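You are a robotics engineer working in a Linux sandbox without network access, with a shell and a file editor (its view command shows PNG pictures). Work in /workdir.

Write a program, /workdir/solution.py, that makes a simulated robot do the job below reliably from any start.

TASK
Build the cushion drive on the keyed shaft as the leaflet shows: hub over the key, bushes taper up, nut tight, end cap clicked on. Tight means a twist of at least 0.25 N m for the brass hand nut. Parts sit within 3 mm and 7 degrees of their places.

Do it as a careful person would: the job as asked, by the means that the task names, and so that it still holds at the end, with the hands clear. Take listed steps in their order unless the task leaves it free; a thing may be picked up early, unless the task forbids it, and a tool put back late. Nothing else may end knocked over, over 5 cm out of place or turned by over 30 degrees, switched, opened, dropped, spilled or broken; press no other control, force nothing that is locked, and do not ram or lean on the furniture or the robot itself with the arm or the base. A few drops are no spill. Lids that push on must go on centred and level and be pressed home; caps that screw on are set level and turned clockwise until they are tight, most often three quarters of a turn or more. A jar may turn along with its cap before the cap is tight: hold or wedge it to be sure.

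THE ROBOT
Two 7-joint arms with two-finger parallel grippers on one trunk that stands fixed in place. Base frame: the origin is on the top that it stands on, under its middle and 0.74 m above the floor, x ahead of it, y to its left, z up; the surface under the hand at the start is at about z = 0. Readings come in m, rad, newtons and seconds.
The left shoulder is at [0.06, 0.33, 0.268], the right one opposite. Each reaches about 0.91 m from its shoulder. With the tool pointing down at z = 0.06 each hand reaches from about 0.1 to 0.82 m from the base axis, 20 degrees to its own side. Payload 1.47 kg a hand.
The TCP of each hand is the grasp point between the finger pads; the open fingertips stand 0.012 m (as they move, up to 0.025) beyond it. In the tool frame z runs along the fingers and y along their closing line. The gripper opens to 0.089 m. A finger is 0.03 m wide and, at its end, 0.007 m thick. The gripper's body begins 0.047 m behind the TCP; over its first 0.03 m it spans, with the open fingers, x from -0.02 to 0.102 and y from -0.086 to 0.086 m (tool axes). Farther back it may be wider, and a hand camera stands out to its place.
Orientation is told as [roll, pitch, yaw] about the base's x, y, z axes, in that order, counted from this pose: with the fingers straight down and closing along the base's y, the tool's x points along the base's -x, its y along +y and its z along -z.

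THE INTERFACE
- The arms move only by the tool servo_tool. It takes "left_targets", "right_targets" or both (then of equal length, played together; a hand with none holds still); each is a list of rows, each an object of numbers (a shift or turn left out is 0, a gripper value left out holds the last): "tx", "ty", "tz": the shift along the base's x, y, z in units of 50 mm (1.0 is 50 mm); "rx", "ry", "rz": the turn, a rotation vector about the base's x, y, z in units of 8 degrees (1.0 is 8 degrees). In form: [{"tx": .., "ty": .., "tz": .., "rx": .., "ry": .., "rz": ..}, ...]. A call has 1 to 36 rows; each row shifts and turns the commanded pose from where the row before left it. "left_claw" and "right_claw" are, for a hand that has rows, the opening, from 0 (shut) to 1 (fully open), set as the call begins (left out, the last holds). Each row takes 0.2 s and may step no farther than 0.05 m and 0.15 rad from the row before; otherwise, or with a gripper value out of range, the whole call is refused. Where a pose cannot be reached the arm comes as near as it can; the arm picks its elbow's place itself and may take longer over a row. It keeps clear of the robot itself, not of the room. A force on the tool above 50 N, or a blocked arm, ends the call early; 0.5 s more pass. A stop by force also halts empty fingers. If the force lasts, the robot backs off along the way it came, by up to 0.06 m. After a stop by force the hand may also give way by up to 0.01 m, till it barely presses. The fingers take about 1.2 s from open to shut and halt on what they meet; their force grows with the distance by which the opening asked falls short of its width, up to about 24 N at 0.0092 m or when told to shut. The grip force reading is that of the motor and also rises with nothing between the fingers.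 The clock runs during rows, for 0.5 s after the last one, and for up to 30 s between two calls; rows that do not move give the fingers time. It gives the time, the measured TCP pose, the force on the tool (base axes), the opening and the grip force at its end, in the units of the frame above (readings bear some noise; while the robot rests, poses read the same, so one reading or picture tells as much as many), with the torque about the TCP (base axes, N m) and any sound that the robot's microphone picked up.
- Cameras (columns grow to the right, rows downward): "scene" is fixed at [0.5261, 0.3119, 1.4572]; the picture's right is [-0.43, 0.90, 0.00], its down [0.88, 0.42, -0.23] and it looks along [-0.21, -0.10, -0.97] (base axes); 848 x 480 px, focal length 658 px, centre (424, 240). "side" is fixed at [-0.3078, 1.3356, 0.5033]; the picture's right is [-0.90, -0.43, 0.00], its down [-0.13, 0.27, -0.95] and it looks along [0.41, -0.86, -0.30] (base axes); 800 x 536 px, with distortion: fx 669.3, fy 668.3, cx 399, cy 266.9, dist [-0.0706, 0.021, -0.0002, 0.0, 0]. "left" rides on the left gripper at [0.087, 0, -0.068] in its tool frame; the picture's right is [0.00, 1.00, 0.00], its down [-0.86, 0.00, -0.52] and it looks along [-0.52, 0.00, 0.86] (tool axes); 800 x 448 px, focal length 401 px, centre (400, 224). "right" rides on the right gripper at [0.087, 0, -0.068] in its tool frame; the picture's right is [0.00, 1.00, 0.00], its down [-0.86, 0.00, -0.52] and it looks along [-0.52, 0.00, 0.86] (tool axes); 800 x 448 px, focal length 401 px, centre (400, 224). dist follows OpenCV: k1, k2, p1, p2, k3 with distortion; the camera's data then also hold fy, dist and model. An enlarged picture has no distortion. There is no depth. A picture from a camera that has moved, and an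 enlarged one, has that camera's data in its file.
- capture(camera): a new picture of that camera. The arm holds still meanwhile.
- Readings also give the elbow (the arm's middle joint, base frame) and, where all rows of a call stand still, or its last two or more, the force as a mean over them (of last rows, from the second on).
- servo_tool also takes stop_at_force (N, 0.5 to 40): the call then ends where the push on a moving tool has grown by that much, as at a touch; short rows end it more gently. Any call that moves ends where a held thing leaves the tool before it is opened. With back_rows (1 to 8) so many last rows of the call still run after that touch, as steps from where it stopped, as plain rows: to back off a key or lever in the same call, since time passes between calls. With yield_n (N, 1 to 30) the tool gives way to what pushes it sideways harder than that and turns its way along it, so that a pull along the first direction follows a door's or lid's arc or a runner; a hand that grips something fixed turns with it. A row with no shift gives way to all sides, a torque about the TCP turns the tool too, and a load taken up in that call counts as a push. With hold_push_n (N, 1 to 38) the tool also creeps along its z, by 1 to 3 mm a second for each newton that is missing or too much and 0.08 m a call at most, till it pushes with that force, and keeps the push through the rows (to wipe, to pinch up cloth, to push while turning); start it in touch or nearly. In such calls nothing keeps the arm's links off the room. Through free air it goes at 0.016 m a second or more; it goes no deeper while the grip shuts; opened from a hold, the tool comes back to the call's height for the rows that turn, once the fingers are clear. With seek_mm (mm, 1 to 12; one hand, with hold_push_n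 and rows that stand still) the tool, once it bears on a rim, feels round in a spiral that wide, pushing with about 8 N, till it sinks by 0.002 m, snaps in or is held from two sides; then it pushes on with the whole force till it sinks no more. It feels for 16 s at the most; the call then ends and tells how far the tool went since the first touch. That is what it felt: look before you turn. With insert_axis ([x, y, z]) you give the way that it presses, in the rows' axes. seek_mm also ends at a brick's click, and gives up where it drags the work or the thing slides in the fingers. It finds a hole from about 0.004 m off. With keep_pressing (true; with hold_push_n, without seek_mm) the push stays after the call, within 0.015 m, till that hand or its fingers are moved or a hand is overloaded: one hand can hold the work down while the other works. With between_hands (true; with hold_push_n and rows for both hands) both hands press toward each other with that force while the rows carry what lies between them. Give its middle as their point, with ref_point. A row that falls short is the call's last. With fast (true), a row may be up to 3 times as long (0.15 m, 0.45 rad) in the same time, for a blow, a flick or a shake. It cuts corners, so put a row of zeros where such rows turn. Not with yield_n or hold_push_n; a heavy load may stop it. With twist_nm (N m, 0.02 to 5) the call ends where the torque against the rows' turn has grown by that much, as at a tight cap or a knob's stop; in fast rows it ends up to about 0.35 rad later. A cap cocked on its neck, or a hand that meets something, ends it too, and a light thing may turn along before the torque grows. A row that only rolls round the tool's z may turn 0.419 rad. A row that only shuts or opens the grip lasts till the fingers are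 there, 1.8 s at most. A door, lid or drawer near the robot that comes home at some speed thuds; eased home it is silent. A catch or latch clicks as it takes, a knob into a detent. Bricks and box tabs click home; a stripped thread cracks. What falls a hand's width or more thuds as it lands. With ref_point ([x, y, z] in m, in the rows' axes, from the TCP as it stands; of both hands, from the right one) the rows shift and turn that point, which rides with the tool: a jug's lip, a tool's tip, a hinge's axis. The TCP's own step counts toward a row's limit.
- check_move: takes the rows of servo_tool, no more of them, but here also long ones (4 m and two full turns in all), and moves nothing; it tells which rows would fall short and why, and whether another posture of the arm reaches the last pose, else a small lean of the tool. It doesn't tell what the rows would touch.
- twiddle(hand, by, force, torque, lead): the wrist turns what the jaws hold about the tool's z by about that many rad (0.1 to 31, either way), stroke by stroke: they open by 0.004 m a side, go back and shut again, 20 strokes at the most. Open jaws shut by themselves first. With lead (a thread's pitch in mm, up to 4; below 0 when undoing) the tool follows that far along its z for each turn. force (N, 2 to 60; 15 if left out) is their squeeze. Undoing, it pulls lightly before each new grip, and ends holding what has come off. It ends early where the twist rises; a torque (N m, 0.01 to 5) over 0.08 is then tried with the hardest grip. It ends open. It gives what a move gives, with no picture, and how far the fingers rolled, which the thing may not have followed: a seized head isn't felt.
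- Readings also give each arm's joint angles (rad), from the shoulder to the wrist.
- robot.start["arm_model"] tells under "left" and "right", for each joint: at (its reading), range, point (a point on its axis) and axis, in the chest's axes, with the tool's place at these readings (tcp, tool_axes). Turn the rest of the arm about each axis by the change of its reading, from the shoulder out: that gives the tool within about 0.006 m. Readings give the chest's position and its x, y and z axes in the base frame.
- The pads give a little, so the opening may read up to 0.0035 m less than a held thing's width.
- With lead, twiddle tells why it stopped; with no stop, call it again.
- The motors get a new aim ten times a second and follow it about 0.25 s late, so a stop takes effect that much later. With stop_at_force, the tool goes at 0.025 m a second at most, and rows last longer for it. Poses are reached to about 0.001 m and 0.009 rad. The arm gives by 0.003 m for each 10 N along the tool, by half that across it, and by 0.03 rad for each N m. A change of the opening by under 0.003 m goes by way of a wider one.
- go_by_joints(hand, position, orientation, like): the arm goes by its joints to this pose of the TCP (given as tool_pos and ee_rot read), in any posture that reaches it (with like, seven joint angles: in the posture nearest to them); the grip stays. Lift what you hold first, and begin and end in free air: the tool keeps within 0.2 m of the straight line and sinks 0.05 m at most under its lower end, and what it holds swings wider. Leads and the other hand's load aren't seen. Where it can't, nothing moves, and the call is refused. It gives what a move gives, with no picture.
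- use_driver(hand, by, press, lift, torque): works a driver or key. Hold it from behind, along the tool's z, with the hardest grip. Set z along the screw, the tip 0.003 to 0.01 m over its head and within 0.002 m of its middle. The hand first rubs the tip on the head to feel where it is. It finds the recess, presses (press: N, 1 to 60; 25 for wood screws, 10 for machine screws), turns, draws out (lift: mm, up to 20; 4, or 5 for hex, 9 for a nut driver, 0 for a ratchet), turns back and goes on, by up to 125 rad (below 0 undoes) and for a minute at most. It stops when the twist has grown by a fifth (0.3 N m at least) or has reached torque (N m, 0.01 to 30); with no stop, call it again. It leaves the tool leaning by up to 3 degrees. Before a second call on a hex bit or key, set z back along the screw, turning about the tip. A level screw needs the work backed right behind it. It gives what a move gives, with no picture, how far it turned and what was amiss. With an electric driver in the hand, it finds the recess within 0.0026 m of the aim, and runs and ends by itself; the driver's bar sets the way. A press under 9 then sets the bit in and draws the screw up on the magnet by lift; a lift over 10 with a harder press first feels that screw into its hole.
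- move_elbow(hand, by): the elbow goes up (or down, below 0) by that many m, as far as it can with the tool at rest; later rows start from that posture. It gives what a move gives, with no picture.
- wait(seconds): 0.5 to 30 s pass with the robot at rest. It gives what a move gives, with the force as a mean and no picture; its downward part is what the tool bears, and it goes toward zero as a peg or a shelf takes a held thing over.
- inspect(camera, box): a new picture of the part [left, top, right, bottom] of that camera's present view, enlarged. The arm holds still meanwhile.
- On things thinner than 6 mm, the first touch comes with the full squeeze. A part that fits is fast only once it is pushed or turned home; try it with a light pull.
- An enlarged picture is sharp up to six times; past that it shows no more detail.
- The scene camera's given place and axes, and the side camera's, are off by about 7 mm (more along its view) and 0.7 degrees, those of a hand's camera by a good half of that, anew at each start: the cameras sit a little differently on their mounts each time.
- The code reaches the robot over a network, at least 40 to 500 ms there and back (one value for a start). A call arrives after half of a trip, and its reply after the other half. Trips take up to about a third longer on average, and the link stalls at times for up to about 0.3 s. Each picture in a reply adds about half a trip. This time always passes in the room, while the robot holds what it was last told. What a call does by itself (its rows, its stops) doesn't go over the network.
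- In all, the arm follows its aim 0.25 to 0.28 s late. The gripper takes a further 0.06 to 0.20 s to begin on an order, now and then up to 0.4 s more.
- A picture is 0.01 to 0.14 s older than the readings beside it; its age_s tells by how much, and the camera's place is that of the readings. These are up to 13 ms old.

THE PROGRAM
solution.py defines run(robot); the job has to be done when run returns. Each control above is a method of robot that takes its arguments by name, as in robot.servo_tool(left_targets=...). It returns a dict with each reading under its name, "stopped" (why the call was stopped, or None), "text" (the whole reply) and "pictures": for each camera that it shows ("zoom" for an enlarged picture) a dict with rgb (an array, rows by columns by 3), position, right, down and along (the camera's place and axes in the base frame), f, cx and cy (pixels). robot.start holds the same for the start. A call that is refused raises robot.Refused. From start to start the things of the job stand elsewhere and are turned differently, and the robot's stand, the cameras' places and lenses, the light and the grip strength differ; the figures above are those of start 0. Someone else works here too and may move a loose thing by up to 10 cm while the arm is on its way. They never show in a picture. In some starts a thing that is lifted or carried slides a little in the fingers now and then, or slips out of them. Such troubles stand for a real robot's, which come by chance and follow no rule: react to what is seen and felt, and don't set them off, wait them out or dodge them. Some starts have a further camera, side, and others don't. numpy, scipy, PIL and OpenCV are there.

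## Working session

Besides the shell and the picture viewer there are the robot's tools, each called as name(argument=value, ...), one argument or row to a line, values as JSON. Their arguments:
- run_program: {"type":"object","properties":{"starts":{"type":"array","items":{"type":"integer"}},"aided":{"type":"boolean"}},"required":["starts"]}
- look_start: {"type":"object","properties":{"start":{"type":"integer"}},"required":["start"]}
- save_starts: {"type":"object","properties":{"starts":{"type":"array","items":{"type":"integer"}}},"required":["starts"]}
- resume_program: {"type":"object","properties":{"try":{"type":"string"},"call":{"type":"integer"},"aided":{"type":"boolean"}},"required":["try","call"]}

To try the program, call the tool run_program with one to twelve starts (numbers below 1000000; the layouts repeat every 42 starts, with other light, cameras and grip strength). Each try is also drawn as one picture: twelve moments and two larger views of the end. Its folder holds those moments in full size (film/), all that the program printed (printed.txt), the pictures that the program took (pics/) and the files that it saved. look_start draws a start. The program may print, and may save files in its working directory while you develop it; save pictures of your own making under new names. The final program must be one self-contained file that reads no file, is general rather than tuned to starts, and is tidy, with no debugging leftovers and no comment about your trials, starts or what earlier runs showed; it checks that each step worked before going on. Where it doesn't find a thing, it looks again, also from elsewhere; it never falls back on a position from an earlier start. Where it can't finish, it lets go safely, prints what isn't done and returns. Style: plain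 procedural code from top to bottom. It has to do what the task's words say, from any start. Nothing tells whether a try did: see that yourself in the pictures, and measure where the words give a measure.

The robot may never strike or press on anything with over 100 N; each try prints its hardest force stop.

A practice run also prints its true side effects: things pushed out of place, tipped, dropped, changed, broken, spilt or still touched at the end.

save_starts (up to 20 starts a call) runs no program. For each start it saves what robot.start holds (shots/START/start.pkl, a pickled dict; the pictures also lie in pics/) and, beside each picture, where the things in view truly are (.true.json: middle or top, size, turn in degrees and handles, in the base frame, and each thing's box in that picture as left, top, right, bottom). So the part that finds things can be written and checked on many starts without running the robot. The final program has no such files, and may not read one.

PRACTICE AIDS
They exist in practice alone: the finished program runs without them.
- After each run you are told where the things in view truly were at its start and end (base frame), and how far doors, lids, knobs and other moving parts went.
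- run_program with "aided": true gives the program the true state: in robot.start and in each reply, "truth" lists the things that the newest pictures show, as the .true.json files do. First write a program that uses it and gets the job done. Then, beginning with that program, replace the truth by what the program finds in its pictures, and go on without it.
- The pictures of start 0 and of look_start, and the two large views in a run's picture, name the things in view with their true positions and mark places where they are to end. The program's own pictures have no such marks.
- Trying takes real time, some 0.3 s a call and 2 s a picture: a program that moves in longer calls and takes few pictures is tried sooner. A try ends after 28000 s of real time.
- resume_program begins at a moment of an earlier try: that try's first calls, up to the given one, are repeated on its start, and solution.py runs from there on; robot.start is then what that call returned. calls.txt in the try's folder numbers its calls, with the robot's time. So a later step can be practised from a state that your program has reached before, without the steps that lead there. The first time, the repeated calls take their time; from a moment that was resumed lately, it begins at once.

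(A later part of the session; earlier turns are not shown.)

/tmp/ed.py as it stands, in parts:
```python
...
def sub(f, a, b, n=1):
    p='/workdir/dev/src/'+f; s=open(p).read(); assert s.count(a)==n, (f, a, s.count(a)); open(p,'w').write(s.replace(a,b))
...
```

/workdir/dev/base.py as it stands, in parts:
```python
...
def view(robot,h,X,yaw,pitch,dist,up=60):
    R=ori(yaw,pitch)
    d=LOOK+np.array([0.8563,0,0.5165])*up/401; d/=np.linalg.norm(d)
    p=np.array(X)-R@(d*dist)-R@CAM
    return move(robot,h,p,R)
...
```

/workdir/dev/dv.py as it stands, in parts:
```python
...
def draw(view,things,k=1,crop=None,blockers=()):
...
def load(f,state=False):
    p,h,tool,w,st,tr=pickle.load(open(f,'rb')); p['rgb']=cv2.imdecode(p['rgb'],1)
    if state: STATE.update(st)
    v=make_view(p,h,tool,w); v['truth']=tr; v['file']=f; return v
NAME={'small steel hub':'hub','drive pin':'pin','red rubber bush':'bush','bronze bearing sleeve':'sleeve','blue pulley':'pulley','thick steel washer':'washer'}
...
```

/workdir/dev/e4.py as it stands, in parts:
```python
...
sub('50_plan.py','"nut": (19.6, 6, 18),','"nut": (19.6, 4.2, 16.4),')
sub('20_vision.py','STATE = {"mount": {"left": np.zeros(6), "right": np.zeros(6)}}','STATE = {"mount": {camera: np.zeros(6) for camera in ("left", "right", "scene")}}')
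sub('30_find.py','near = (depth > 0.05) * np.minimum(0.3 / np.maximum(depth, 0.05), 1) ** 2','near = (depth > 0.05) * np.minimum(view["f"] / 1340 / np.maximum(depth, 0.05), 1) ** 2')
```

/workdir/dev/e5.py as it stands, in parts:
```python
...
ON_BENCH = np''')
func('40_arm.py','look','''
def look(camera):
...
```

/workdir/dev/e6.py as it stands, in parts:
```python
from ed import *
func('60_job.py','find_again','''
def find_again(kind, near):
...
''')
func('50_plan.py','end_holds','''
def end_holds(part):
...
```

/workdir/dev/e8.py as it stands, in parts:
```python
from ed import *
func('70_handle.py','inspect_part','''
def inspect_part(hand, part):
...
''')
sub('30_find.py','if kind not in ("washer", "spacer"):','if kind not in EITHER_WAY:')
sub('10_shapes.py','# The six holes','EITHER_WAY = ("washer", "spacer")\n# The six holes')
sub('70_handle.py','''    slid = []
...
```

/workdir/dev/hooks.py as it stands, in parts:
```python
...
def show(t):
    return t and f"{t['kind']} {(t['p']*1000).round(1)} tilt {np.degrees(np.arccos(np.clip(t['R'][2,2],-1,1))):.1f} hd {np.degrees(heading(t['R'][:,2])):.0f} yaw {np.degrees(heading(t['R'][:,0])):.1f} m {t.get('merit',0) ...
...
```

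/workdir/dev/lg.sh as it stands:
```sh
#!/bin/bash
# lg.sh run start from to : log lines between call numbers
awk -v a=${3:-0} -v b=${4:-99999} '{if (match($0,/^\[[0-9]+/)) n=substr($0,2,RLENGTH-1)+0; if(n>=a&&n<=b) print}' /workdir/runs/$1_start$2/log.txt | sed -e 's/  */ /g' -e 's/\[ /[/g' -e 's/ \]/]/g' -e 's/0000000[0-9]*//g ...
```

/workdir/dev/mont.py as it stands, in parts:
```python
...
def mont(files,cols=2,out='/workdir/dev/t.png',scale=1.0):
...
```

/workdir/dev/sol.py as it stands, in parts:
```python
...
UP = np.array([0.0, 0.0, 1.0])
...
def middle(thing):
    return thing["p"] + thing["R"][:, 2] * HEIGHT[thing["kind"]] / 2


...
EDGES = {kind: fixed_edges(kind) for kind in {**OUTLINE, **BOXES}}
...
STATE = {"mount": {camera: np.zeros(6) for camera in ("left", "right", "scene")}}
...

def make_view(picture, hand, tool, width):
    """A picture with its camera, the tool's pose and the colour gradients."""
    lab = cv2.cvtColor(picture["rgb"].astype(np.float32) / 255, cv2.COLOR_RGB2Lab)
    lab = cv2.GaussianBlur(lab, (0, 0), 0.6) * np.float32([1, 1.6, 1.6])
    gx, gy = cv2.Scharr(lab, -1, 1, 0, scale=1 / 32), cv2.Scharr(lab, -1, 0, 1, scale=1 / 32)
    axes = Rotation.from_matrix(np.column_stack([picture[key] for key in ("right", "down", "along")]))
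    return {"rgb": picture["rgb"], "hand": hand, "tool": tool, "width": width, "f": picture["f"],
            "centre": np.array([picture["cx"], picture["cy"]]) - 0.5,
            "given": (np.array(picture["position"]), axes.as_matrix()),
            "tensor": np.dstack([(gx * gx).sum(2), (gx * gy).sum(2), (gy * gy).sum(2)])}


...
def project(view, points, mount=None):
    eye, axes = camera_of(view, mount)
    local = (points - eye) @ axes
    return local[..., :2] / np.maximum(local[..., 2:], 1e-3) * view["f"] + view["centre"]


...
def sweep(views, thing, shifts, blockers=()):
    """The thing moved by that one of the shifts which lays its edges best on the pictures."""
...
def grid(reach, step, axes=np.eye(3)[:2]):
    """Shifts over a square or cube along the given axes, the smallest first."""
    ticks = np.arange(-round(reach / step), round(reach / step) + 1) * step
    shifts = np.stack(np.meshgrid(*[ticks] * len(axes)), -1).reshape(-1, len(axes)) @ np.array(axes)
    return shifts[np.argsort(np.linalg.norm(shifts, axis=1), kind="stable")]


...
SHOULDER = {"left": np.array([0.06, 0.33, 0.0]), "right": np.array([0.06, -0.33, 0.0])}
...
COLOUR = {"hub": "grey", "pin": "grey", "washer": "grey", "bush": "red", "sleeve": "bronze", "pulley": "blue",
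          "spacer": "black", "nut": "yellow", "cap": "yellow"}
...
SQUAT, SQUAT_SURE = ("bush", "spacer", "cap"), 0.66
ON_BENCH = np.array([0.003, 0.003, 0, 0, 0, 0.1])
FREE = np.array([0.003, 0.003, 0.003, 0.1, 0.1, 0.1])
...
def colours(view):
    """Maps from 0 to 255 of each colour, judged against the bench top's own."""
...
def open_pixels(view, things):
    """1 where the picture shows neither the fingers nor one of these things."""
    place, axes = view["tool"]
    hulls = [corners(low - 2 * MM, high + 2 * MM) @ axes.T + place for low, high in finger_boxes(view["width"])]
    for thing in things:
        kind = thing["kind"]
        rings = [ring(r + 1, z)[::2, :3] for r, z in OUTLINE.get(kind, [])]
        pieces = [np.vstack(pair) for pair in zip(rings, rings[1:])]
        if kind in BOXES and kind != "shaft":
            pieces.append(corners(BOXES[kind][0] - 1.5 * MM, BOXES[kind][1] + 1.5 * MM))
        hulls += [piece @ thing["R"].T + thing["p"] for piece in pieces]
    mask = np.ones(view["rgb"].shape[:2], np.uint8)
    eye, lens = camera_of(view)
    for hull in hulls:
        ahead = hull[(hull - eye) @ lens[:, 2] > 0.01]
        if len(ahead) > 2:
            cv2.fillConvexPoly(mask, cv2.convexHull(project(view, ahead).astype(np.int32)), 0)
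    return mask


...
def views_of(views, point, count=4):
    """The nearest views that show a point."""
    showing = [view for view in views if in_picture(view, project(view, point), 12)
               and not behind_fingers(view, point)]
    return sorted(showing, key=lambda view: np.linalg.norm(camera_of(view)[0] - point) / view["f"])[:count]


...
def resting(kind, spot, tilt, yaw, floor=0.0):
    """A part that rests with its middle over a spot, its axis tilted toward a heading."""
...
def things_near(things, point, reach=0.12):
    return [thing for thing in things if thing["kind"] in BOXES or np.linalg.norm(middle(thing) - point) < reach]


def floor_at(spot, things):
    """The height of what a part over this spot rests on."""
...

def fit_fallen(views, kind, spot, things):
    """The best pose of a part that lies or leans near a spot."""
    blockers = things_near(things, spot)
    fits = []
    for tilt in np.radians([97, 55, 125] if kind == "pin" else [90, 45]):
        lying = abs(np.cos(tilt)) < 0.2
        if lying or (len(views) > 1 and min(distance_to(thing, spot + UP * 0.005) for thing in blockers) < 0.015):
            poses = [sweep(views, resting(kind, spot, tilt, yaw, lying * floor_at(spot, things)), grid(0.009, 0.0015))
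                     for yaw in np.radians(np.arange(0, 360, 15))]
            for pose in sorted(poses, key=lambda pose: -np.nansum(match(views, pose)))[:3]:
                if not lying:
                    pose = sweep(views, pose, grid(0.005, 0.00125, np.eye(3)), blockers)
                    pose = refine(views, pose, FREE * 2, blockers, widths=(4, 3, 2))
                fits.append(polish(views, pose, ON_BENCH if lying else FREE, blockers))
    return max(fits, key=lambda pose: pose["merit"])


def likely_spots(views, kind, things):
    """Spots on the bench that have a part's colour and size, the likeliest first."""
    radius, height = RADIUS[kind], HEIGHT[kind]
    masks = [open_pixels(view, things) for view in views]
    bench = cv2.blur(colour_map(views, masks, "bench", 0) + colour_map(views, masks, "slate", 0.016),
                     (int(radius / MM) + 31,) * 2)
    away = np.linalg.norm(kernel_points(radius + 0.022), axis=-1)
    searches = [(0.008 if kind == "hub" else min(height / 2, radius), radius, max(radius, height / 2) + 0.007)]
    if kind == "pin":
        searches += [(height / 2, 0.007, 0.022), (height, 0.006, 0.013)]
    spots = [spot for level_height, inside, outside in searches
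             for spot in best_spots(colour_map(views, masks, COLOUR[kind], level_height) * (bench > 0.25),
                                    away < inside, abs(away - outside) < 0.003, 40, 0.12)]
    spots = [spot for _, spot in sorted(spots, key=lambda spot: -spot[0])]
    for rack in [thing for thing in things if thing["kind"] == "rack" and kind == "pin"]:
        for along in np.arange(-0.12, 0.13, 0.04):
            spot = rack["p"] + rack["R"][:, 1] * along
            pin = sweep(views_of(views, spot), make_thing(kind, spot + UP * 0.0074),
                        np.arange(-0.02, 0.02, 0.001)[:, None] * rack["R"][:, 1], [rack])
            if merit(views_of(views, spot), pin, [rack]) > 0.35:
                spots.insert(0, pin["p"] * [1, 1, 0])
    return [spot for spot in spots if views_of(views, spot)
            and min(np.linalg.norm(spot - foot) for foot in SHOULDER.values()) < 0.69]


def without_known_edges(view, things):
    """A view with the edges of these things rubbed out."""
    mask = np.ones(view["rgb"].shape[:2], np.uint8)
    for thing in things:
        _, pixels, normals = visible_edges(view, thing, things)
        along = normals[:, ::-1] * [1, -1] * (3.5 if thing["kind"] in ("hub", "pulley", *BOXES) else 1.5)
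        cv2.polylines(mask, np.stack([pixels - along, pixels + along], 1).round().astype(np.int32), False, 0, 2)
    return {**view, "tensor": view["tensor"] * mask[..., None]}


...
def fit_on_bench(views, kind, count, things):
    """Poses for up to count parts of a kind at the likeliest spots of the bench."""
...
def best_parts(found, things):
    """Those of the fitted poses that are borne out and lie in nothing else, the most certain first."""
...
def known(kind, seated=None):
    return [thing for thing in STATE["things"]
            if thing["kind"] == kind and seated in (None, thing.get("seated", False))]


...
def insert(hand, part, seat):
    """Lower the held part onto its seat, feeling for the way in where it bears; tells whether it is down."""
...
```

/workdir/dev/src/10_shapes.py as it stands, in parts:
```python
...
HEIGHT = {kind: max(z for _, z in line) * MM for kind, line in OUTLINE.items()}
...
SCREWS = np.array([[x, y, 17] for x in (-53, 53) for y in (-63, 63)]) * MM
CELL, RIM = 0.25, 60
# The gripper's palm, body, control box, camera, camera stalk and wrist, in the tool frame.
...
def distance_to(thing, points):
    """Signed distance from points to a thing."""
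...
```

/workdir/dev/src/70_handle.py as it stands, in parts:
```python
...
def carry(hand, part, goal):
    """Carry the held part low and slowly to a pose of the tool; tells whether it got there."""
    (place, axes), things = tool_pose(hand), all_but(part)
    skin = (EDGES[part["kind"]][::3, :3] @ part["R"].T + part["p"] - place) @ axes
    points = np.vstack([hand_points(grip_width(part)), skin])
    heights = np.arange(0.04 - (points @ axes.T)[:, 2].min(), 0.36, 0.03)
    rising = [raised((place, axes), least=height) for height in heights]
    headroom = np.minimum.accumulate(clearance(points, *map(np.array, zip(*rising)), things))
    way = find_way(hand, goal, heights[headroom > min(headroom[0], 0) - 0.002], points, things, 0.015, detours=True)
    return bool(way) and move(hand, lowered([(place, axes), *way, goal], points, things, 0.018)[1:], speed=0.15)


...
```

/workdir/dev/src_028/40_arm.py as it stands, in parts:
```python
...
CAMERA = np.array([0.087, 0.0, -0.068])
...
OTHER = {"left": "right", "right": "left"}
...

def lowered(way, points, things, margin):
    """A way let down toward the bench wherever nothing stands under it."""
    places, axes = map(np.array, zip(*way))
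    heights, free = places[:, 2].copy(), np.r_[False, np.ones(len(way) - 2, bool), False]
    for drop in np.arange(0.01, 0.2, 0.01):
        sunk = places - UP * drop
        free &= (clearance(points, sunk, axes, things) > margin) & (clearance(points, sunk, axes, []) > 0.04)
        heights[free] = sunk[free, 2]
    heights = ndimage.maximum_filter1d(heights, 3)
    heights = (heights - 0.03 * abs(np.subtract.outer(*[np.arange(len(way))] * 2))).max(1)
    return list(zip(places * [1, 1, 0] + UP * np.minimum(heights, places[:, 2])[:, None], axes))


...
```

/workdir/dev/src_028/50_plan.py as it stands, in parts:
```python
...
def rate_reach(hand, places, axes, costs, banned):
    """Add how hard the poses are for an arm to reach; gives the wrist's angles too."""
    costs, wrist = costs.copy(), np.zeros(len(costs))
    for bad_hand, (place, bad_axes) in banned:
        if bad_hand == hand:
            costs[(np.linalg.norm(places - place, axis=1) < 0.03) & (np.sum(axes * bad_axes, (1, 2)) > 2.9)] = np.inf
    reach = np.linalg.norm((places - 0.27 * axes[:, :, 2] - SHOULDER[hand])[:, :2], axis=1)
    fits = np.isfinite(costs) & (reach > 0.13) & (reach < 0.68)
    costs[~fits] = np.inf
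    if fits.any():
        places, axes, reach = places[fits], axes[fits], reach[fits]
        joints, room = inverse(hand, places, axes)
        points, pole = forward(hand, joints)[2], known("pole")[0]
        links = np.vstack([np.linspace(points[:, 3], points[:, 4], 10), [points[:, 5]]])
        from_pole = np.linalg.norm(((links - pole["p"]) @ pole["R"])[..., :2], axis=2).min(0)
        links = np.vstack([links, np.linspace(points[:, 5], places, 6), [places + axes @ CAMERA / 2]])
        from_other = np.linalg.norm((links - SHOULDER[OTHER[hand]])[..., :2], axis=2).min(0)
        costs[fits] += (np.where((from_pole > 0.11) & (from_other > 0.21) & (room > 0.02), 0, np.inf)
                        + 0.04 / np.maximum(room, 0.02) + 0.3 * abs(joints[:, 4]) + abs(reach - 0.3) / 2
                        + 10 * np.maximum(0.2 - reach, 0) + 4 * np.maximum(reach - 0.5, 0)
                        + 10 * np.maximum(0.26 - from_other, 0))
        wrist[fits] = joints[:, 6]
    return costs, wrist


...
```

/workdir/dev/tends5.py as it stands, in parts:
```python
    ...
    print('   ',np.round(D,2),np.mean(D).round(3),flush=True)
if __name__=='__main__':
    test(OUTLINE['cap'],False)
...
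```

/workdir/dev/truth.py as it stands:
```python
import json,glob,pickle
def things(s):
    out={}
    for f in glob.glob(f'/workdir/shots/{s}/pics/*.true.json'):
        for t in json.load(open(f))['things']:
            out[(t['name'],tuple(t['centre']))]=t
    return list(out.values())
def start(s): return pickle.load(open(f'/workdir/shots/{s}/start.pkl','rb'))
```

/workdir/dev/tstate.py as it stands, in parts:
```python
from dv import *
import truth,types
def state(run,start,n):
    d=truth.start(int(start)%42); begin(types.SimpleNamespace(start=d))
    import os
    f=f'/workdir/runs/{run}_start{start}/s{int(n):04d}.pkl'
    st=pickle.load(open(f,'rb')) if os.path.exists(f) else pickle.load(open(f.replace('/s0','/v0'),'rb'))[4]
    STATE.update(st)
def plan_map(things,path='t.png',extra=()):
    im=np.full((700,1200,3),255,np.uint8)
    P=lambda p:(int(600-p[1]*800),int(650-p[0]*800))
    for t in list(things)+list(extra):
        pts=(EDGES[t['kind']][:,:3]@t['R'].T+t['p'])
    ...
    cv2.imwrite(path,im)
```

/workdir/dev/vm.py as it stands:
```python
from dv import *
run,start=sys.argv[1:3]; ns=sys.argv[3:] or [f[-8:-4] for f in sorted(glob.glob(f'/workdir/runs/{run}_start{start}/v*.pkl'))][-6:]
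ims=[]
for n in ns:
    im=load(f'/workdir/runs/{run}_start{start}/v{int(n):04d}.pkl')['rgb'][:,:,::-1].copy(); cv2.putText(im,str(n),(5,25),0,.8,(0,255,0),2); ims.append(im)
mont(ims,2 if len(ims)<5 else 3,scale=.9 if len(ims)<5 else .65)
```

```bash
cd /workdir/dev; python3 - <<'E'
from ed import *
sub('10_shapes.py','CELL, RIM = 0.25, 60','CELL, RIM = 0.25, 75')
sub('50_plan.py','''        links = np.vstack([links, np.linspace(points[:, 5], places, 6), [places + axes @ CAMERA / 2]])
        from_other = np.linalg.norm((links - SHOULDER[OTHER[hand]])[..., :2], axis=2).min(0)
        costs[fits] += (np.where((from_pole > 0.11) & (from_other > 0.21) & (room > 0.02), 0, np.inf)
''','''        links = np.vstack([links, np.linspace(points[:, 5], points[:, 6], 6)[:4]])
        swept = np.vstack([links, links[-5:] - 0.07 * axes[:, :, 2]])
        from_things = np.min([swept[..., 2]] + [distance_to(thing, swept) for thing in STATE["things"]
                                                if thing["kind"] not in ("stand", "post", "pole")], axis=(0, 1))
        links = np.vstack([links, np.linspace(points[:, 5], places, 6), [places + axes @ CAMERA / 2]])
        from_other = np.linalg.norm((links - SHOULDER[OTHER[hand]])[..., :2], axis=2).min(0)
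        clear = (from_pole > 0.11) & (from_other > 0.21) & (from_things > 0.065) & (room > 0.02)
        costs[fits] += (np.where(clear, 0, np.inf)
''')
sub('40_arm.py','''def lowered(way, points, things, margin):''','''def wrist_height(axes):
    """The height of the TCP at which the arm's wrist, which hangs low on a leaning tool, passes over the shaft."""
    return HEIGHT["shaft"] + 0.065 + 0.247 * axes[..., 2, 2] + 0.076 * np.hypot(axes[..., 0, 2], axes[..., 1, 2])


def lowered(way, points, things, margin):''')
sub('40_arm.py','''        heights[free] = sunk[free, 2]
''','''        free &= sunk[:, 2] > wrist_height(axes)
        heights[free] = sunk[free, 2]
''')
sub('70_handle.py','''    heights = np.arange(0.04 - (points @ axes.T)[:, 2].min(), 0.36, 0.03)
''','''    lowest = max(0.04 - (points @ axes.T)[:, 2].min(), wrist_height(axes), wrist_height(goal[1]))
    heights = np.arange(lowest, 0.36, 0.03)
''')
E
./build.sh; sed -n '/^def rate_reach/,/^def plan_transfer/p' src/50_plan.py; cat tstart.py; cat tchain.py | head -30
```

```text
def rate_reach(hand, places, axes, costs, banned):
    """Add how hard the poses are for an arm to reach; gives the wrist's angles too."""
    costs, wrist = costs.copy(), np.zeros(len(costs))
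    for bad_hand, (place, bad_axes) in banned:
        if bad_hand == hand:
            costs[(np.linalg.norm(places - place, axis=1) < 0.03) & (np.sum(axes * bad_axes, (1, 2)) > 2.9)] = np.inf
    reach = np.linalg.norm((places - 0.27 * axes[:, :, 2] - SHOULDER[hand])[:, :2], axis=1)
    fits = np.isfinite(costs) & (reach > 0.13) & (reach < 0.68)
    costs[~fits] = np.inf
    if fits.any():
        places, axes, reach = places[fits], axes[fits], reach[fits]
        joints, room = inverse(hand, places, axes)
        points, pole = forward(hand, joints)[2], known("pole")[0]
        links = np.vstack([np.linspace(points[:, 3], points[:, 4], 10), [points[:, 5]]])
        from_pole = np.linalg.norm(((links - pole["p"]) @ pole["R"])[..., :2], axis=2).min(0)
        links = np.vstack([links, np.linspace(points[:, 5], points[:, 6], 6)[:4]])
        swept = np.vstack([links, links[-5:] - 0.07 * axes[:, :, 2]])
        from_things = np.min([swept[..., 2]] + [distance_to(thing, swept) for thing in STATE["things"]
                                                if thing["kind"] not in ("stand", "post", "pole")], axis=(0, 1))
        links = np.vstack([links, np.linspace(points[:, 5], places, 6), [places + axes @ CAMERA / 2]])
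        from_other = np.linalg.norm((links - SHOULDER[OTHER[hand]])[..., :2], axis=2).min(0)
        clear = (from_pole > 0.11) & (from_other > 0.21) & (from_things > 0.065) & (room > 0.02)
        costs[fits] += (np.where(clear, 0, np.inf)
                        + 0.04 / np.maximum(room, 0.02) + 0.3 * abs(joints[:, 4]) + abs(reach - 0.3) / 2
                        + 10 * np.maximum(0.2 - reach, 0) + 4 * np.maximum(reach - 0.5, 0)
                        + 10 * np.maximum(0.26 - from_other, 0))
        wrist[fits] = joints[:, 6]
    return costs, wrist


def plan_transfer(part, seats, banned=(), coaxial=False):
from tstate import *
for s in map(int,sys.argv[1:]) if len(sys.argv)>1 else range(42):
    d=truth.start(s); begin(types.SimpleNamespace(start=d)); out=[]
    for cam in ('left','right','scene'):
        hand=cam if cam!='scene' else 'left'
        f=find_fixture([make_view(d['pictures'][cam],cam,tool_pose(hand),reading(hand,'width'))],'shaft',PLATE_YAWS)
        if f: out.append((round(f['merit'],2),cam[0],(f['p'][:2]*1000).round().astype(int).tolist(),round(np.degrees(wrap(heading(f['R'][:,0]),np.pi)))))
    print(s,*[' '.join(map(str,o))+' |' for o in sorted(out)[::-1]],flush=True)
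from tstate import *
run,s,n,kind=sys.argv[1:5]; state(run,s,n)
def chain(part,depth=0):
    for _ in range(4):
        t0=time.time(); plan=choose_plan(part,[])
        print('  ',show(part)[:60],'->',plan and (plan['hand'],round(plan['cost'],2),'lean',round(np.degrees(np.arccos(-plan['pick'][1][2,2]))),'drive' if plan['seats'][0].get('seated') else [(tuple((x['p'][:2]*1000).round().astype(int).tolist()),round(tilt(x)),round(np.degrees(heading(x['R'][:,2])))) for x in plan['seats']][:3]),round(time.time()-t0,1))
        if not plan or plan['seats'][0].get('seated'): break
        part.update(landed(plan['seats'][0]))
if len(sys.argv)==5: chain(known(kind,False)[0])
else:
  for kind in kind.split(','):
    part=known(kind,False)[0]; p0=dict(part)
    for t in resting_tilts(kind)[1:]:
        part.update(resting(kind,middle(p0),t,float(sys.argv[5]))); chain(part); print()
    part.update(p0)
```

```bash
cd /workdir/dev; for a in "107 100 330" "100 120 200" "136 150 230"; do set -- $a; echo == $1; W=150 ./lg.sh 028 $1 $2 $3 | grep -v "^\[[0-9 ]*\] \(move\|gbj\).* ok \|hardest press\|\] look \|measure_seat\|plan_put\|sightings_on" | sed 's/\(find_again[^]]*\]\).*, .pin/\1 ... pin/' | grep -A14 "NOTE forget" | head -24; done
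```

```text
== 107
[125 252] NOTE forget pin [219.9 6.8 10.3] tilt 97.0 hd -70 yaw 110.0 m 0.40
[146 308] <find_again 37.2s> ['pin [425.8 337.4 -0.] ... pin [481
[146 308] CHECKPOINT pin
[146 308] <choose_plan 2.8s> None
[146 308] <choose_plan 2.7s> None
[146 308] <choose_plan 2.6s> None
[146 308] <choose_plan 2.6s> None
[165 388] <find_again 35.3s> ['pin [425.8 337.4 -0.] ... pin [481
[165 388] CHECKPOINT pin
[165 388] <choose_plan 1.4s> None
[165 388] <choose_plan 1.3s> None
[165 388] <choose_plan 1.4s> None
[183 454] <find_again 31.6s> ['pin [425.8 337.4 -0.] ... pin [481
[183 454] CHECKPOINT pin
[183 454] <choose_plan 27.4s> pin right cost 1.49 open 0.026 lean 13 pick [-0.0545 -0.0931 0.0317] to pin [147.5 -32.5 10.3] tilt 97.0 hd 45 yaw -135.
== 100
[128 246] NOTE forget pin [283.5 340.8 10.3] tilt 97.0 hd -20 yaw 160.0 m 0.40
[139 262] <find_again 20.2s> ['pin [207.3 542.3 0.] ... pin [469.
[139 262] CHECKPOINT pin
[139 262] <choose_plan 2.2s> None
[139 262] <choose_plan 2.1s> None
[139 262] <choose_plan 2.1s> None
[139 262] <choose_plan 2.1s> None
[139 262] <choose_plan 2.2s> None
[148 306] <find_again 20.9s> ['pin [207.3 542.3 0.] ... pin [469.
[148 306] CHECKPOINT pin
[148 306] <choose_plan 2.1s> None
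[148 306] <choose_plan 2.0s> None
[148 306] <choose_plan 2.1s> None
[148 306] <choose_plan 2.2s> None
[148 306] <choose_plan 2.0s> None
== 136
```

```bash
cd /workdir/dev; W=400 ./lg.sh 028 107 118 700 | grep -v "^\[[0-9 ]*\] \(move\|gbj\).* ok \|hardest press\|\] look \|measure_seat\|plan_put\|sightings_on\|choose_plan.*None\|measure_held.*True\|insert.*True\|asked \[\]\|saf" | sed -e 's/\(find_again[^>]*>\).*, .pin/\1 ... pin/' -e 's/ yaw [-0-9.]*//g' | cut -c1-140 | head -70; python3 vm.py 028 107 131 134 137 165
```

```text
[125 252] NOTE forget pin [219.9 6.8 10.3] tilt 97.0 hd -70 m 0.40
[146 308] <find_again 37.2s> ... pin [233.7 -30.3 0.4] tilt 62.6 hd 100 m 0.33']
[146 308] CHECKPOINT pin
[165 388] <find_again 35.3s> ... pin [222.9 -17.7 28.8] tilt 107.7 hd 3 m 0.31']
[165 388] CHECKPOINT pin
[183 454] <find_again 31.6s> ... pin [-76.4 -104.9 10.3] tilt 97.0 hd 28 m 0.32']
[183 454] CHECKPOINT pin
[183 454] <choose_plan 27.4s> pin right cost 1.49 open 0.026 lean 13 pick [-0.0545 -0.0931 0.0317] to pin [147.5 -32.5 10.3] tilt 97.0 hd 45
[189 504] <inspect_part 0.2s> False pin [-76.4 -104.9 10.3] tilt 97.0 hd 28 m 0.32 moved [0. 0. 0.] | true off [286.9 89.5 -0.1] tilt 97
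[201 525] servo_tool stopped: [('right hand out of reach, approached as far as the arm can', "row 20 (row 20: the arm would meet the robot's
[201 525] move right [-0.058 -0.098 0.35] SHORT err [-2.9 -3.9 0.2] [36. -12. -89.] F [0. 0.3 0.1] w 0.0888 
[201 525] <find_again 7.6s> ... pin [226.6 11.1 10.3] tilt 97.0 hd -88 m 0.38']
[201 525] CHECKPOINT pin
[264 695] <find_again 70.7s> ... pin [-58.1 66.8 10.3] tilt 97.0 hd 92 m 0.29']
[264 695] CHECKPOINT pin
[264 695] <choose_plan 1.8s> pin left cost 7.92 open 0.026 lean 37 pick [-0.0596 0.1022 0.0318] to drive
[267 716] servo_tool stopped: [('left hand out of reach, approached as far as the arm can', 'row 1 (row 1: joint 1, 4 at its end (1 is at th
[267 716] move left [-0.061 0.144 0.088] SHORT err [-0.6 0.3 100.2] [4. 2. -0.] F [-0.1 0.1 -0.8] w 0.026 {'width': 0.026} 
[267 716] <choose_plan 1.5s> pin left cost 7.64 open 0.026 lean 47 pick [-0.0596 0.1025 0.0293] to drive
[270 730] servo_tool stopped: [('left hand out of reach, approached as far as the arm can', 'row 5 (row 5: joint 2, 4 at its end (1 is at th
[270 730] move left [-0.062 0.154 0.077] SHORT err [-0.9 1.3 95.] [0. 1. 3.] F [0.4 -0.1 0.] w 0.026 {'width': 0.026} 
[270 730] <choose_plan 27.0s> pin left cost 1.14 open 0.026 lean 3 pick [-0.0595 0.1002 0.0301] to pin [142.4 20. 10.3] tilt 97.0 hd 0 m 0.0
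[275 770] <inspect_part 0.2s> False pin [-58.1 66.8 10.3] tilt 97.0 hd 92 m 0.29 moved [0. 0. 0.] | true off [284.8 -91.4 -0.1] tilt 97
[330 872] <find_again 31.5s> ... pin [504.1 192.2 0.] tilt 0.0 hd -16 m 0.48']
[330 872] CHECKPOINT pin
[330 872] <choose_plan 0.3s> pin right cost 0.37 open 0.026 lean 0 pick [0.4814 -0.2291 0.0451] to drive
[334 887] <inspect_part 0.2s> True pin [480.6 -229. -0.] tilt 0.0 hd 114 m 0.53 moved [-0.9 0.1 0.] | true off [-0.6 0. 0.3] tilt 0
[348 908] <check_seated 0.2s> True pin [301.5 -91.9 28.3] tilt 0.0 hd -123 m 0.46 | true off [-0.5 -0.1 -0.] tilt 0
[348 908] CHECKPOINT pin
[348 908] <choose_plan 0.3s> pin right cost 0.39 open 0.026 lean 0 pick [0.3206 0.0917 0.0451] to drive
[353 917] <inspect_part 0.2s> True pin [319.9 92. 0.] tilt 0.0 hd -137 m 0.52 moved [-0.7 0.3 -0.] | true off [0.1 -1. 0.2] tilt 0
[369 938] <check_seated 0.2s> True pin [264.4 -28.7 28.3] tilt 0.0 hd 90 m 0.34 | true off [-0.4 -0.3 -0.] tilt 0
[369 938] CHECKPOINT pin
[369 938] <choose_plan 0.2s> pin left cost 0.70 open 0.026 lean 0 pick [0.5041 0.1922 0.0451] to drive
[376 951] <inspect_part 0.2s> True pin [503.5 192.6 0.] tilt 0.0 hd 137 m 0.64 moved [-0.6 0.4 -0.] | true off [-0.5 -0.6 0.2] tilt 0
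[393 977] <check_seated 0.2s> True pin [301.5 -8.1 28.3] tilt 0.0 hd 114 m 0.56 | true off [-0.5 0.1 -0.1] tilt 0
[393 977] CHECKPOINT pin
[393 977] <choose_plan 0.2s> pin left cost 0.58 open 0.026 lean 0 pick [0.307 0.3648 0.0451] to drive
[398 986] <inspect_part 0.2s> True pin [307.1 365. -0.] tilt 0.0 hd -84 m 0.53 moved [0.1 0.2 -0.] | true off [-1.1 -0. 0.3] tilt 0
[415 1012] <check_seated 0.2s> True pin [264.7 -70.6 28.3] tilt 0.0 hd -6 m 0.34 | true off [-0.7 0.6 -0.1] tilt 0
[415 1012] CHECKPOINT pin
[415 1012] <choose_plan 0.2s> pin left cost 0.39 open 0.026 lean 0 pick [0.4258 0.3374 0.0451] to drive
[420 1020] <inspect_part 0.2s> True pin [425.7 338.1 -0.] tilt 0.0 hd 79 m 0.64 moved [-0.1 0.6 -0.] | true off [-0.7 -0.1 0.3] tilt 0
[437 1045] <check_seated 0.2s> True pin [337.8 -29.2 28.3] tilt 0.0 hd 58 m 0.48 | true off [-0.8 0.2 -0.] tilt 0
[500 1160] <find_again 37.3s> ['pin [-58.1 88.6 10.3] tilt 97.0 hd 93 m 0.20']
[500 1160] CHECKPOINT pin
[500 1160] <choose_plan 3.4s> pin left cost 7.65 open 0.026 lean 37 pick [-0.0596 0.1208 0.0306] to pin [160. 20. 0.] tilt 0.0 hd 0 m 0.00
[503 1184] servo_tool stopped: [('left hand out of reach, approached as far as the arm can', 'row 1 (row 1: joint 1, 4 at its end (1 is at t
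[503 1184] move left [-0.062 0.163 0.086] SHORT err [-1.1 0.1 104.2] [5. 2. 3.] F [-0.4 0.3 0.6] w 0.0264 {'width': 0.026} 
[503 1184] <choose_plan 21.7s> pin left cost 1.17 open 0.026 lean 3 pick [-0.0594 0.116 0.0308] to pin [142.4 80. 10.3] tilt 97.0 hd 0 m 0.0
[508 1212] <inspect_part 0.2s> False pin [-58.1 88.6 10.3] tilt 97.0 hd 93 m 0.20 moved [0. 0. 0.] | true off [284.9 -113.1 -0.1] tilt 97
[521 1250] <find_again 25.7s> ['pin [-66.3 -395.1 10.3] tilt 97.0 hd -177 m 0.40']
[521 1250] CHECKPOINT pin
[521 1250] <choose_plan 2.7s> pin right cost 4.87 open 0.026 lean 37 pick [-0.0986 -0.397 0.0306] to pin [320. -500. 0.] tilt 0.0 hd 0 m 0.0
[526 1272] <inspect_part 0.2s> False pin [-66.3 -395.1 10.3] tilt 97.0 hd -177 m 0.40 moved [0. 0. 0.] | true off [347.9 326.2 37.9] tilt 0
[583 1368] <find_again 27.2s> ['pin [-63.7 12.5 10.3] tilt 97.0 hd 179 m 0.32']
[583 1368] CHECKPOINT pin
[583 1368] <choose_plan 0.6s> pin left cost 5.26 open 0.026 lean 57 pick [-0.1054 0.0133 0.028] to drive
[585 1392] servo_tool stopped: [('left hand out of reach, approached as far as the arm can', "row 27 (row 27: the arm would meet the robot's
[586 1394] servo_tool stopped: [('left hand out of reach, approached as far as the arm can', "row 4 (row 4: the arm would meet the robot's b
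[586 1394] move left [-0.164 0.014 0.37] SHORT err [39. -89. 15.8] [519. 503. -379.] F [1. -0.5 -0.5] w 0.0884 
[586 1394] <choose_plan 0.5s> pin right cost 5.27 open 0.026 lean 57 pick [-0.0979 0.0131 0.0281] to drive
[587 1408] servo_tool stopped: [('left hand out of reach, approached as far as the arm can', "row 2 (row 2: the arm would meet the robot's b
[588 1409] servo_tool stopped: [('left hand out of reach, approached as far as the arm can', "row 1 (row 1: the arm would meet the robot's b
[588 1409] move left [0.06 0.77 0.42] SHORT err [-185.2 -844.8 -34.1] [609. -161. -2120.] F [0.9 -0.6 0.] w 0.0884 
[589 1417] servo_tool stopped: [('left hand out of reach, approached as far as the arm can', "row 2 (row 2: the arm would meet the robot's b
[590 1418] servo_tool stopped: [('left hand out of reach, approached as far as the arm can', "row 1 (row 1: the arm would meet the robot's b
[590 1418] move left [0.21 0.59 0.42] SHORT err [-334.6 -665.5 -34.3] [500. -287. -1613.] F [0.5 -0.1 -0.9] w 0.0884 
[594 1449] servo_tool stopped: [('right hand out of reach, approached as far as the arm can', 'row 27 (row 27: the arm would meet the other 
[595 1450] servo_tool stopped: [('right hand out of reach, approached as far as the arm can', 'row 1 (row 1: the arm would meet the other ar
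```

View /workdir/dev/t.png

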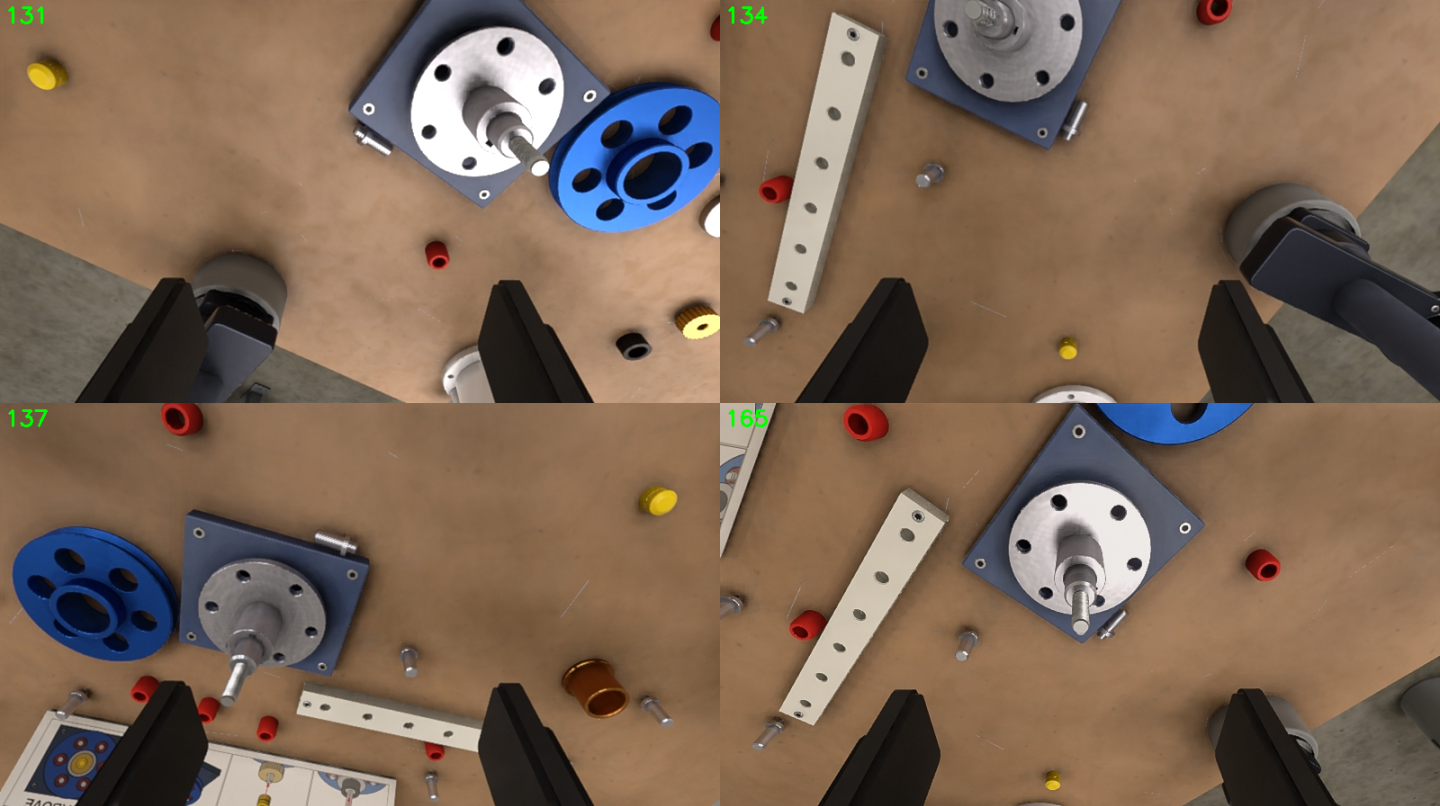

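```bash
cd /workdir/dev; cat tfind.py; cat > t107.py <<'E'
from tstate import *
def study(run,s,ns,kind):
    vs=[load(f'/workdir/runs/{run}_start{s}/v{n:04d}.pkl',True) for n in ns]; things=STATE['things']
    T=[x for v in vs for x in v['truth'] if NAME.get(x['name'])==kind and min([np.linalg.norm(middle(t)-x['centre']) for t in known(kind)]+[1])>.01]
    c=np.array(T[-1]['centre']); print('true',c,T[-1]['tilt'])
    views=[without_known_edges(v,things) for v in vs]
    spots=likely_spots(views,kind,things); print([(i,(s[:2]*1000).round().tolist()) for i,s in enumerate(spots) if np.linalg.norm((s-c)[:2])<.02],len(spots))
    for vv,name in ((views,'rubbed'),(vs,'raw')):
        p=fit_fallen(vv,kind,c*[1,1,0],things); print(name,show(p),((middle(p)-c)*1000).round(1), len(best_parts([p],things)))
    for p in fit_on_bench(views,kind,1,things): 
        if p['merit']>.25: print('  ',show(p),((middle(p)-c)*1000).round(1),len(best_parts([p],things)))
    return vs,views,things,c
if __name__=='__main__':
    vs,views,things,c=study('028','107',[131,134,137],'pin')
    p=fit_fallen(vs,'pin',c*[1,1,0],things)
    mont([draw(v,[p],5,40,things) for v in vs]+[cv2.resize(cv2.getRectSubPix(colours(v)['grey'],(80,80),tuple(map(float,project(v,c)))),(400,400))[...,None].repeat(3,2) for v in vs],3,scale=1)
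E
python3 t107.py
```

```text
"""replay find_again on saved views"""
from tstate import *
import sol,re
def cases(runs):
    for r in runs:
        for d in sorted(glob.glob(f'/workdir/runs/{r}_start*')):
            if not glob.glob(d+'/log.txt'): continue
            looks=[]
            for l in open(d+'/log.txt'):
                m=re.match(r'\[(\d+) ',l)
                if not m: continue
                if '] look ' in l: looks.append(int(m[1]))
                elif '<find_again' in l: yield r,d.split('start')[1],looks,l; looks=[]
                elif '] <' in l and 'sightings_on' not in l or 'CHECKPOINT' in l: looks=[]
class Out(Exception): pass
for r,s,looks,l in cases(sys.argv[1].split(',')):
    if not looks or len(sys.argv)>2 and s not in sys.argv[2:]: continue
    state(r,s,looks[0]); 
    STATE.update(pickle.load(open(f'/workdir/runs/{r}_start{s}/v{looks[0]:04d}.pkl','rb'))[4])
    V=[load(f'/workdir/runs/{r}_start{s}/v{n:04d}.pkl') for n in looks]; truthl=V[-1]['truth'] or []
    kinds=[k for k in COUNT if len(known(k))<COUNT[k]]
    if not kinds or not STATE['misses']: continue
    kind=kinds[0]; n0=len(STATE['things']); used=[0]
    def take(n):
        if used[0]>=len(V): raise Out
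        used[0]+=n; return V[used[0]-n:used[0]]
    sol.look_at=lambda *a: take(3); sol.survey=lambda *a: take(7)
    t0=time.process_time()
    try: sol.find_again(kind,STATE['misses'][-1])
    except Out: pass
    new=STATE['things'][n0:]; off=''
    if new:
        c=[x for v in V for x in v['truth'] or [] if NAME.get(x['name'])==kind]
        if c: off=round(min(np.linalg.norm(x['centre']-middle(new[0])) for x in c)*1000,1)
    old=re.findall(r"'([^']*)'",l); old=re.sub(r' +',' ',old[-1]) if old else None
    print(r,s,looks[0],f'{used[0]}/{len(V)}',f'{time.process_time()-t0:.0f}s',re.sub(r' +',' ',str(new and show(new[0]))),new and new[0].get('seated'),'err',off,'| old m',old and old.split()[-1],flush=True)
true [ 0.226 -0.007  0.008] 97
[(4, [226.0, -2.0]), (12, [226.0, -6.0]), (77, [234.0, 10.0]), (79, [216.0, 0.0]), (80, [216.0, -20.0])] 92
rubbed pin [216.7 -15.9  10.3] tilt 97.0 hd -0 yaw 179.6 m 0.36 [ 8.3 -9.   0.1] 0
raw pin [229.3  10.5  10.3] tilt 97.0 hd -89 yaw 90.8 m 0.38 [ 3.5 -0.1  0.1] 1
   pin [233.7 -30.3   0.4] tilt 62.6 hd 100 yaw 88.4 m 0.33 [ 5.  -7.7  0.5] 1
```

View /workdir/dev/t.png

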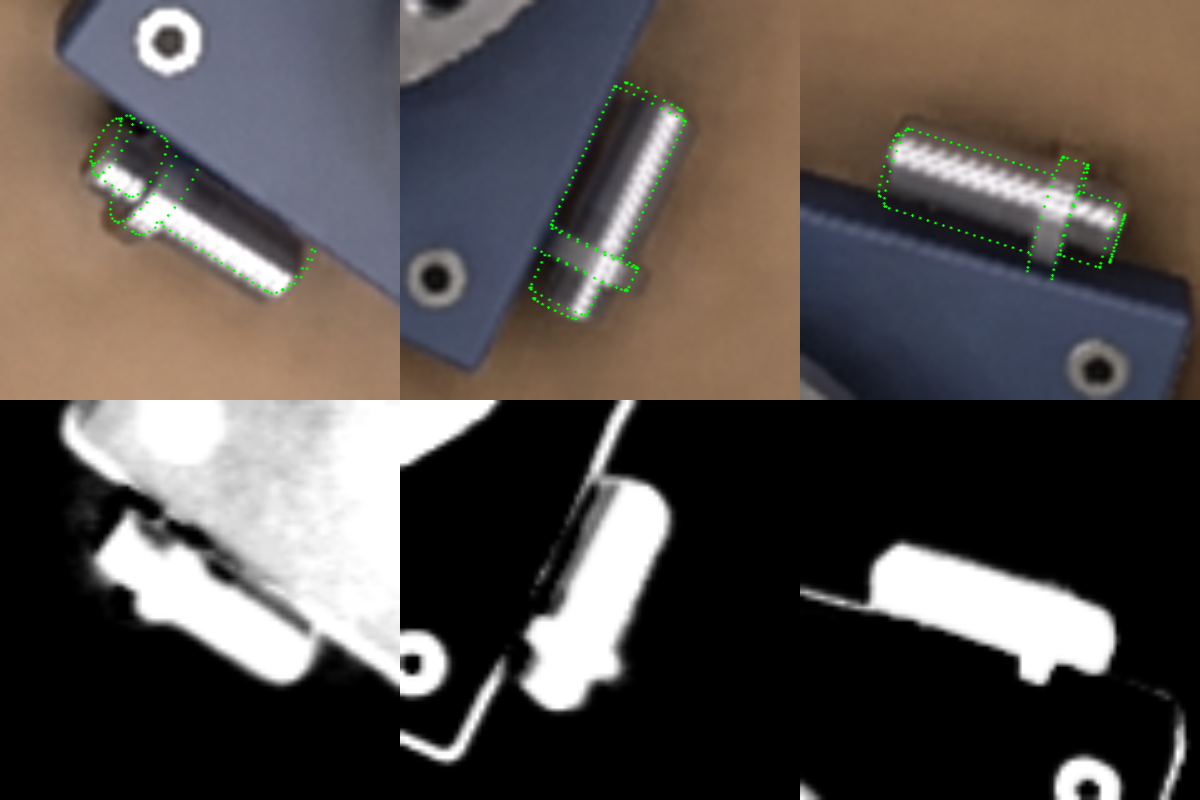

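```bash
cd /workdir/dev; (time python3 tfind.py 021,025,026,027,028) > tfind_before.txt 2>&1; cat tfind_before.txt | cut -c1-130
```

```text
Still running in the background as job /tmp/bash_jobs.1000/6adf80bfafaa (pid 8144).
```

```bash
cd /workdir/dev; python3 - <<'E'
from ed import *
sub('20_vision.py','''def make_view(picture, hand, tool, width):
    """A picture with its camera, the tool's pose and the colour gradients."""
    lab = cv2.cvtColor(picture["rgb"].astype(np.float32) / 255, cv2.COLOR_RGB2Lab)
    lab = cv2.GaussianBlur(lab, (0, 0), 0.6) * np.float32([1, 1.6, 1.6])
    gx, gy = cv2.Scharr(lab, -1, 1, 0, scale=1 / 32), cv2.Scharr(lab, -1, 0, 1, scale=1 / 32)
''','''def gradients(image):
    """The products of an image's gradients, xx, xy and yy, summed over its channels."""
    image = cv2.GaussianBlur(image, (0, 0), 0.6)
    gx, gy = (np.atleast_3d(cv2.Scharr(image, -1, *order, scale=1 / 32)) for order in ((1, 0), (0, 1)))
    return np.dstack([(gx * gx).sum(2), (gx * gy).sum(2), (gy * gy).sum(2)])


def make_view(picture, hand, tool, width):
    """A picture with its camera, the tool's pose and the colour gradients."""
    lab = cv2.cvtColor(picture["rgb"].astype(np.float32) / 255, cv2.COLOR_RGB2Lab)
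''')
sub('20_vision.py','''"tensor": np.dstack([(gx * gx).sum(2), (gx * gy).sum(2), (gy * gy).sum(2)])}''','''"tensor": gradients(lab * np.float32([1, 1.6, 1.6]))}''')
sub('30_find.py','''def fit_fallen(views, kind, spot, things):''','''def free_shifts(part, shifts, things):
    """Those of the shifts that don't put a part into another thing; all of them where there is none such."""
    skin = EDGES[part["kind"]][::5, :3] @ part["R"].T + part["p"]
    free = np.all([distance_to(thing, skin + shifts[:, None]).min(1) > -0.001 for thing in things], axis=0)
    return shifts[free] if free.any() else shifts


def fit_fallen(views, kind, spot, things):''')
sub('30_find.py','''    blockers = things_near(things, spot)
    fits = []
''','''    blockers, fits = things_near(things, spot), []
    close = [thing for thing in blockers if distance_to(thing, spot + UP * 0.005) < HEIGHT[kind] + 0.01]
''')
sub('30_find.py','''            poses = [sweep(views, resting(kind, spot, tilt, yaw, lying * floor_at(spot, things)), grid(0.009, 0.0015))
                     for yaw in np.radians(np.arange(0, 360, 15))]
''','''            poses = [resting(kind, spot, tilt, yaw, lying * floor_at(spot, things))
                     for yaw in np.radians(np.arange(0, 360, 15))]
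            poses = [sweep(views, pose, free_shifts(pose, grid(0.009, 0.0015), close)) for pose in poses]
''')
sub('30_find.py','''    free = np.all([distance_to(thing, skin + shifts[:, None]).min(1) > -0.001 for thing in things], axis=0)
    return shifts[free] if free.any() else shifts
''','''    for thing in things:
        free = distance_to(thing, skin + shifts[:, None]).min(1) > -0.001
        shifts = shifts[free] if free.any() else shifts[:1]
    return shifts
''')
sub('30_find.py','''another thing; all of them where there is none such."""''','''another thing, or else the first alone."""''')
sub('30_find.py','''def without_known_edges(view, things):
    """A view with the edges of these things rubbed out."""''','''def search_view(view, kind, things):
    """A view with the borders of a part's colour drawn in and the edges of these things rubbed out."""
    borders = gradients(colours(view)[COLOUR[kind]] * np.float32(BORDER))''')
sub('30_find.py','''"tensor": view["tensor"] * mask[..., None]}''','''"tensor": (view["tensor"] + borders) * mask[..., None]}''')
sub('30_find.py','''ON_BENCH = np.array''','''BORDER = 0.2
ON_BENCH = np.array''')
sub('60_job.py','without_known_edges(view, things)','search_view(view, kind, things)')
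sub('30_find.py','''    return [spot for spot in spots if views_of(views, spot)
''','''    inward = next(thing for thing in things if thing["kind"] == "wall")["R"][:, 0]
    brink = min(foot @ inward for foot in SHOULDER.values()) - 0.1
    return [spot for spot in spots if spot @ inward > brink and views_of(views, spot)
''')
E
./build.sh; sed -i 's/without_known_edges(v,things)/search_view(v,kind,things)/' t107.py; cat > t.py <<'E'
from t107 import *
import sol
for b in (0,.1,.2,.4):
    sol.BORDER=b; print('B',b); study('028','107',[131,134,137],'pin')
E
python3 t.py; python3 - <<'E'
import sys; sys.path.insert(0,'/workdir/dev')
import truth,numpy as np
print(open('/workdir/dev/truth.py').read())
E
```

```text
B 0
true [ 0.226 -0.007  0.008] 97
[(1, [226.0, -2.0]), (6, [226.0, -6.0]), (44, [234.0, 10.0]), (46, [216.0, 0.0]), (47, [216.0, -20.0])] 59
rubbed pin [226.9  10.5  10.3] tilt 97.0 hd -89 yaw 91.0 m 0.32 [ 1.2 -0.1  0.1] 1
raw pin [229.3  10.5  10.3] tilt 97.0 hd -89 yaw 90.8 m 0.38 [ 3.5 -0.1  0.1] 1
   pin [226.9  10.5  10.3] tilt 97.0 hd -89 yaw 91.1 m 0.32 [ 1.3 -0.1  0.1] 1
B 0.1
true [ 0.226 -0.007  0.008] 97
[(1, [226.0, -2.0]), (6, [226.0, -6.0]), (44, [234.0, 10.0]), (46, [216.0, 0.0]), (47, [216.0, -20.0])] 59
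rubbed pin [226.9  10.5  10.3] tilt 97.0 hd -89 yaw 90.5 m 0.37 [ 1.  -0.1  0.1] 1
raw pin [229.3  10.5  10.3] tilt 97.0 hd -89 yaw 90.8 m 0.38 [ 3.5 -0.1  0.1] 1
   pin [229.2   1.2   0. ] tilt 0.0 hd -42 yaw 0.0 m 0.26 [3.2 8.2 9.8] 1
   pin [226.9  10.5  10.3] tilt 97.0 hd -89 yaw 90.5 m 0.37 [ 1.  -0.1  0.1] 1
B 0.2
true [ 0.226 -0.007  0.008] 97
[(1, [226.0, -2.0]), (6, [226.0, -6.0]), (44, [234.0, 10.0]), (46, [216.0, 0.0]), (47, [216.0, -20.0])] 59
rubbed pin [226.8  10.5  10.3] tilt 97.0 hd -89 yaw 90.8 m 0.42 [ 1.  -0.1  0.1] 1
raw pin [229.3  10.5  10.3] tilt 97.0 hd -89 yaw 90.8 m 0.38 [ 3.5 -0.1  0.1] 1
   pin [229.1   1.4   0. ] tilt 0.0 hd -36 yaw 0.0 m 0.28 [3.1 8.4 9.8] 1
   pin [226.8  10.5  10.3] tilt 97.0 hd -89 yaw 90.8 m 0.43 [ 1.  -0.1  0.1] 1
B 0.4
true [ 0.226 -0.007  0.008] 97
[(1, [226.0, -2.0]), (6, [226.0, -6.0]), (44, [234.0, 10.0]), (46, [216.0, 0.0]), (47, [216.0, -20.0])] 59
rubbed pin [226.7  10.5  10.3] tilt 97.0 hd -89 yaw 90.9 m 0.48 [ 1.  -0.1  0.1] 1
raw pin [229.3  10.5  10.3] tilt 97.0 hd -89 yaw 90.8 m 0.38 [ 3.5 -0.1  0.1] 1
   pin [228.9   1.9  -0. ] tilt 0.0 hd -7 yaw 0.0 m 0.31 [2.9 8.9 9.7] 1
   pin [226.7  10.5  10.3] tilt 97.0 hd -89 yaw 90.9 m 0.48 [ 1.  -0.1  0.1] 1
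   pin [ 258.6 -123.2    1.7] tilt 40.3 hd 138 yaw 135.4 m 0.30 [  24.1 -108.5    7.2] 0
   pin [ 362.5 -124.7    2.2] tilt 42.6 hd 134 yaw 135.7 m 0.25 [ 128.2 -109.     7.2] 0
import json,glob,pickle
def things(s):
    out={}
    for f in glob.glob(f'/workdir/shots/{s}/pics/*.true.json'):
        for t in json.load(open(f))['things']:
            out[(t['name'],tuple(t['centre']))]=t
    return list(out.values())
def start(s): return pickle.load(open(f'/workdir/shots/{s}/start.pkl','rb'))
```

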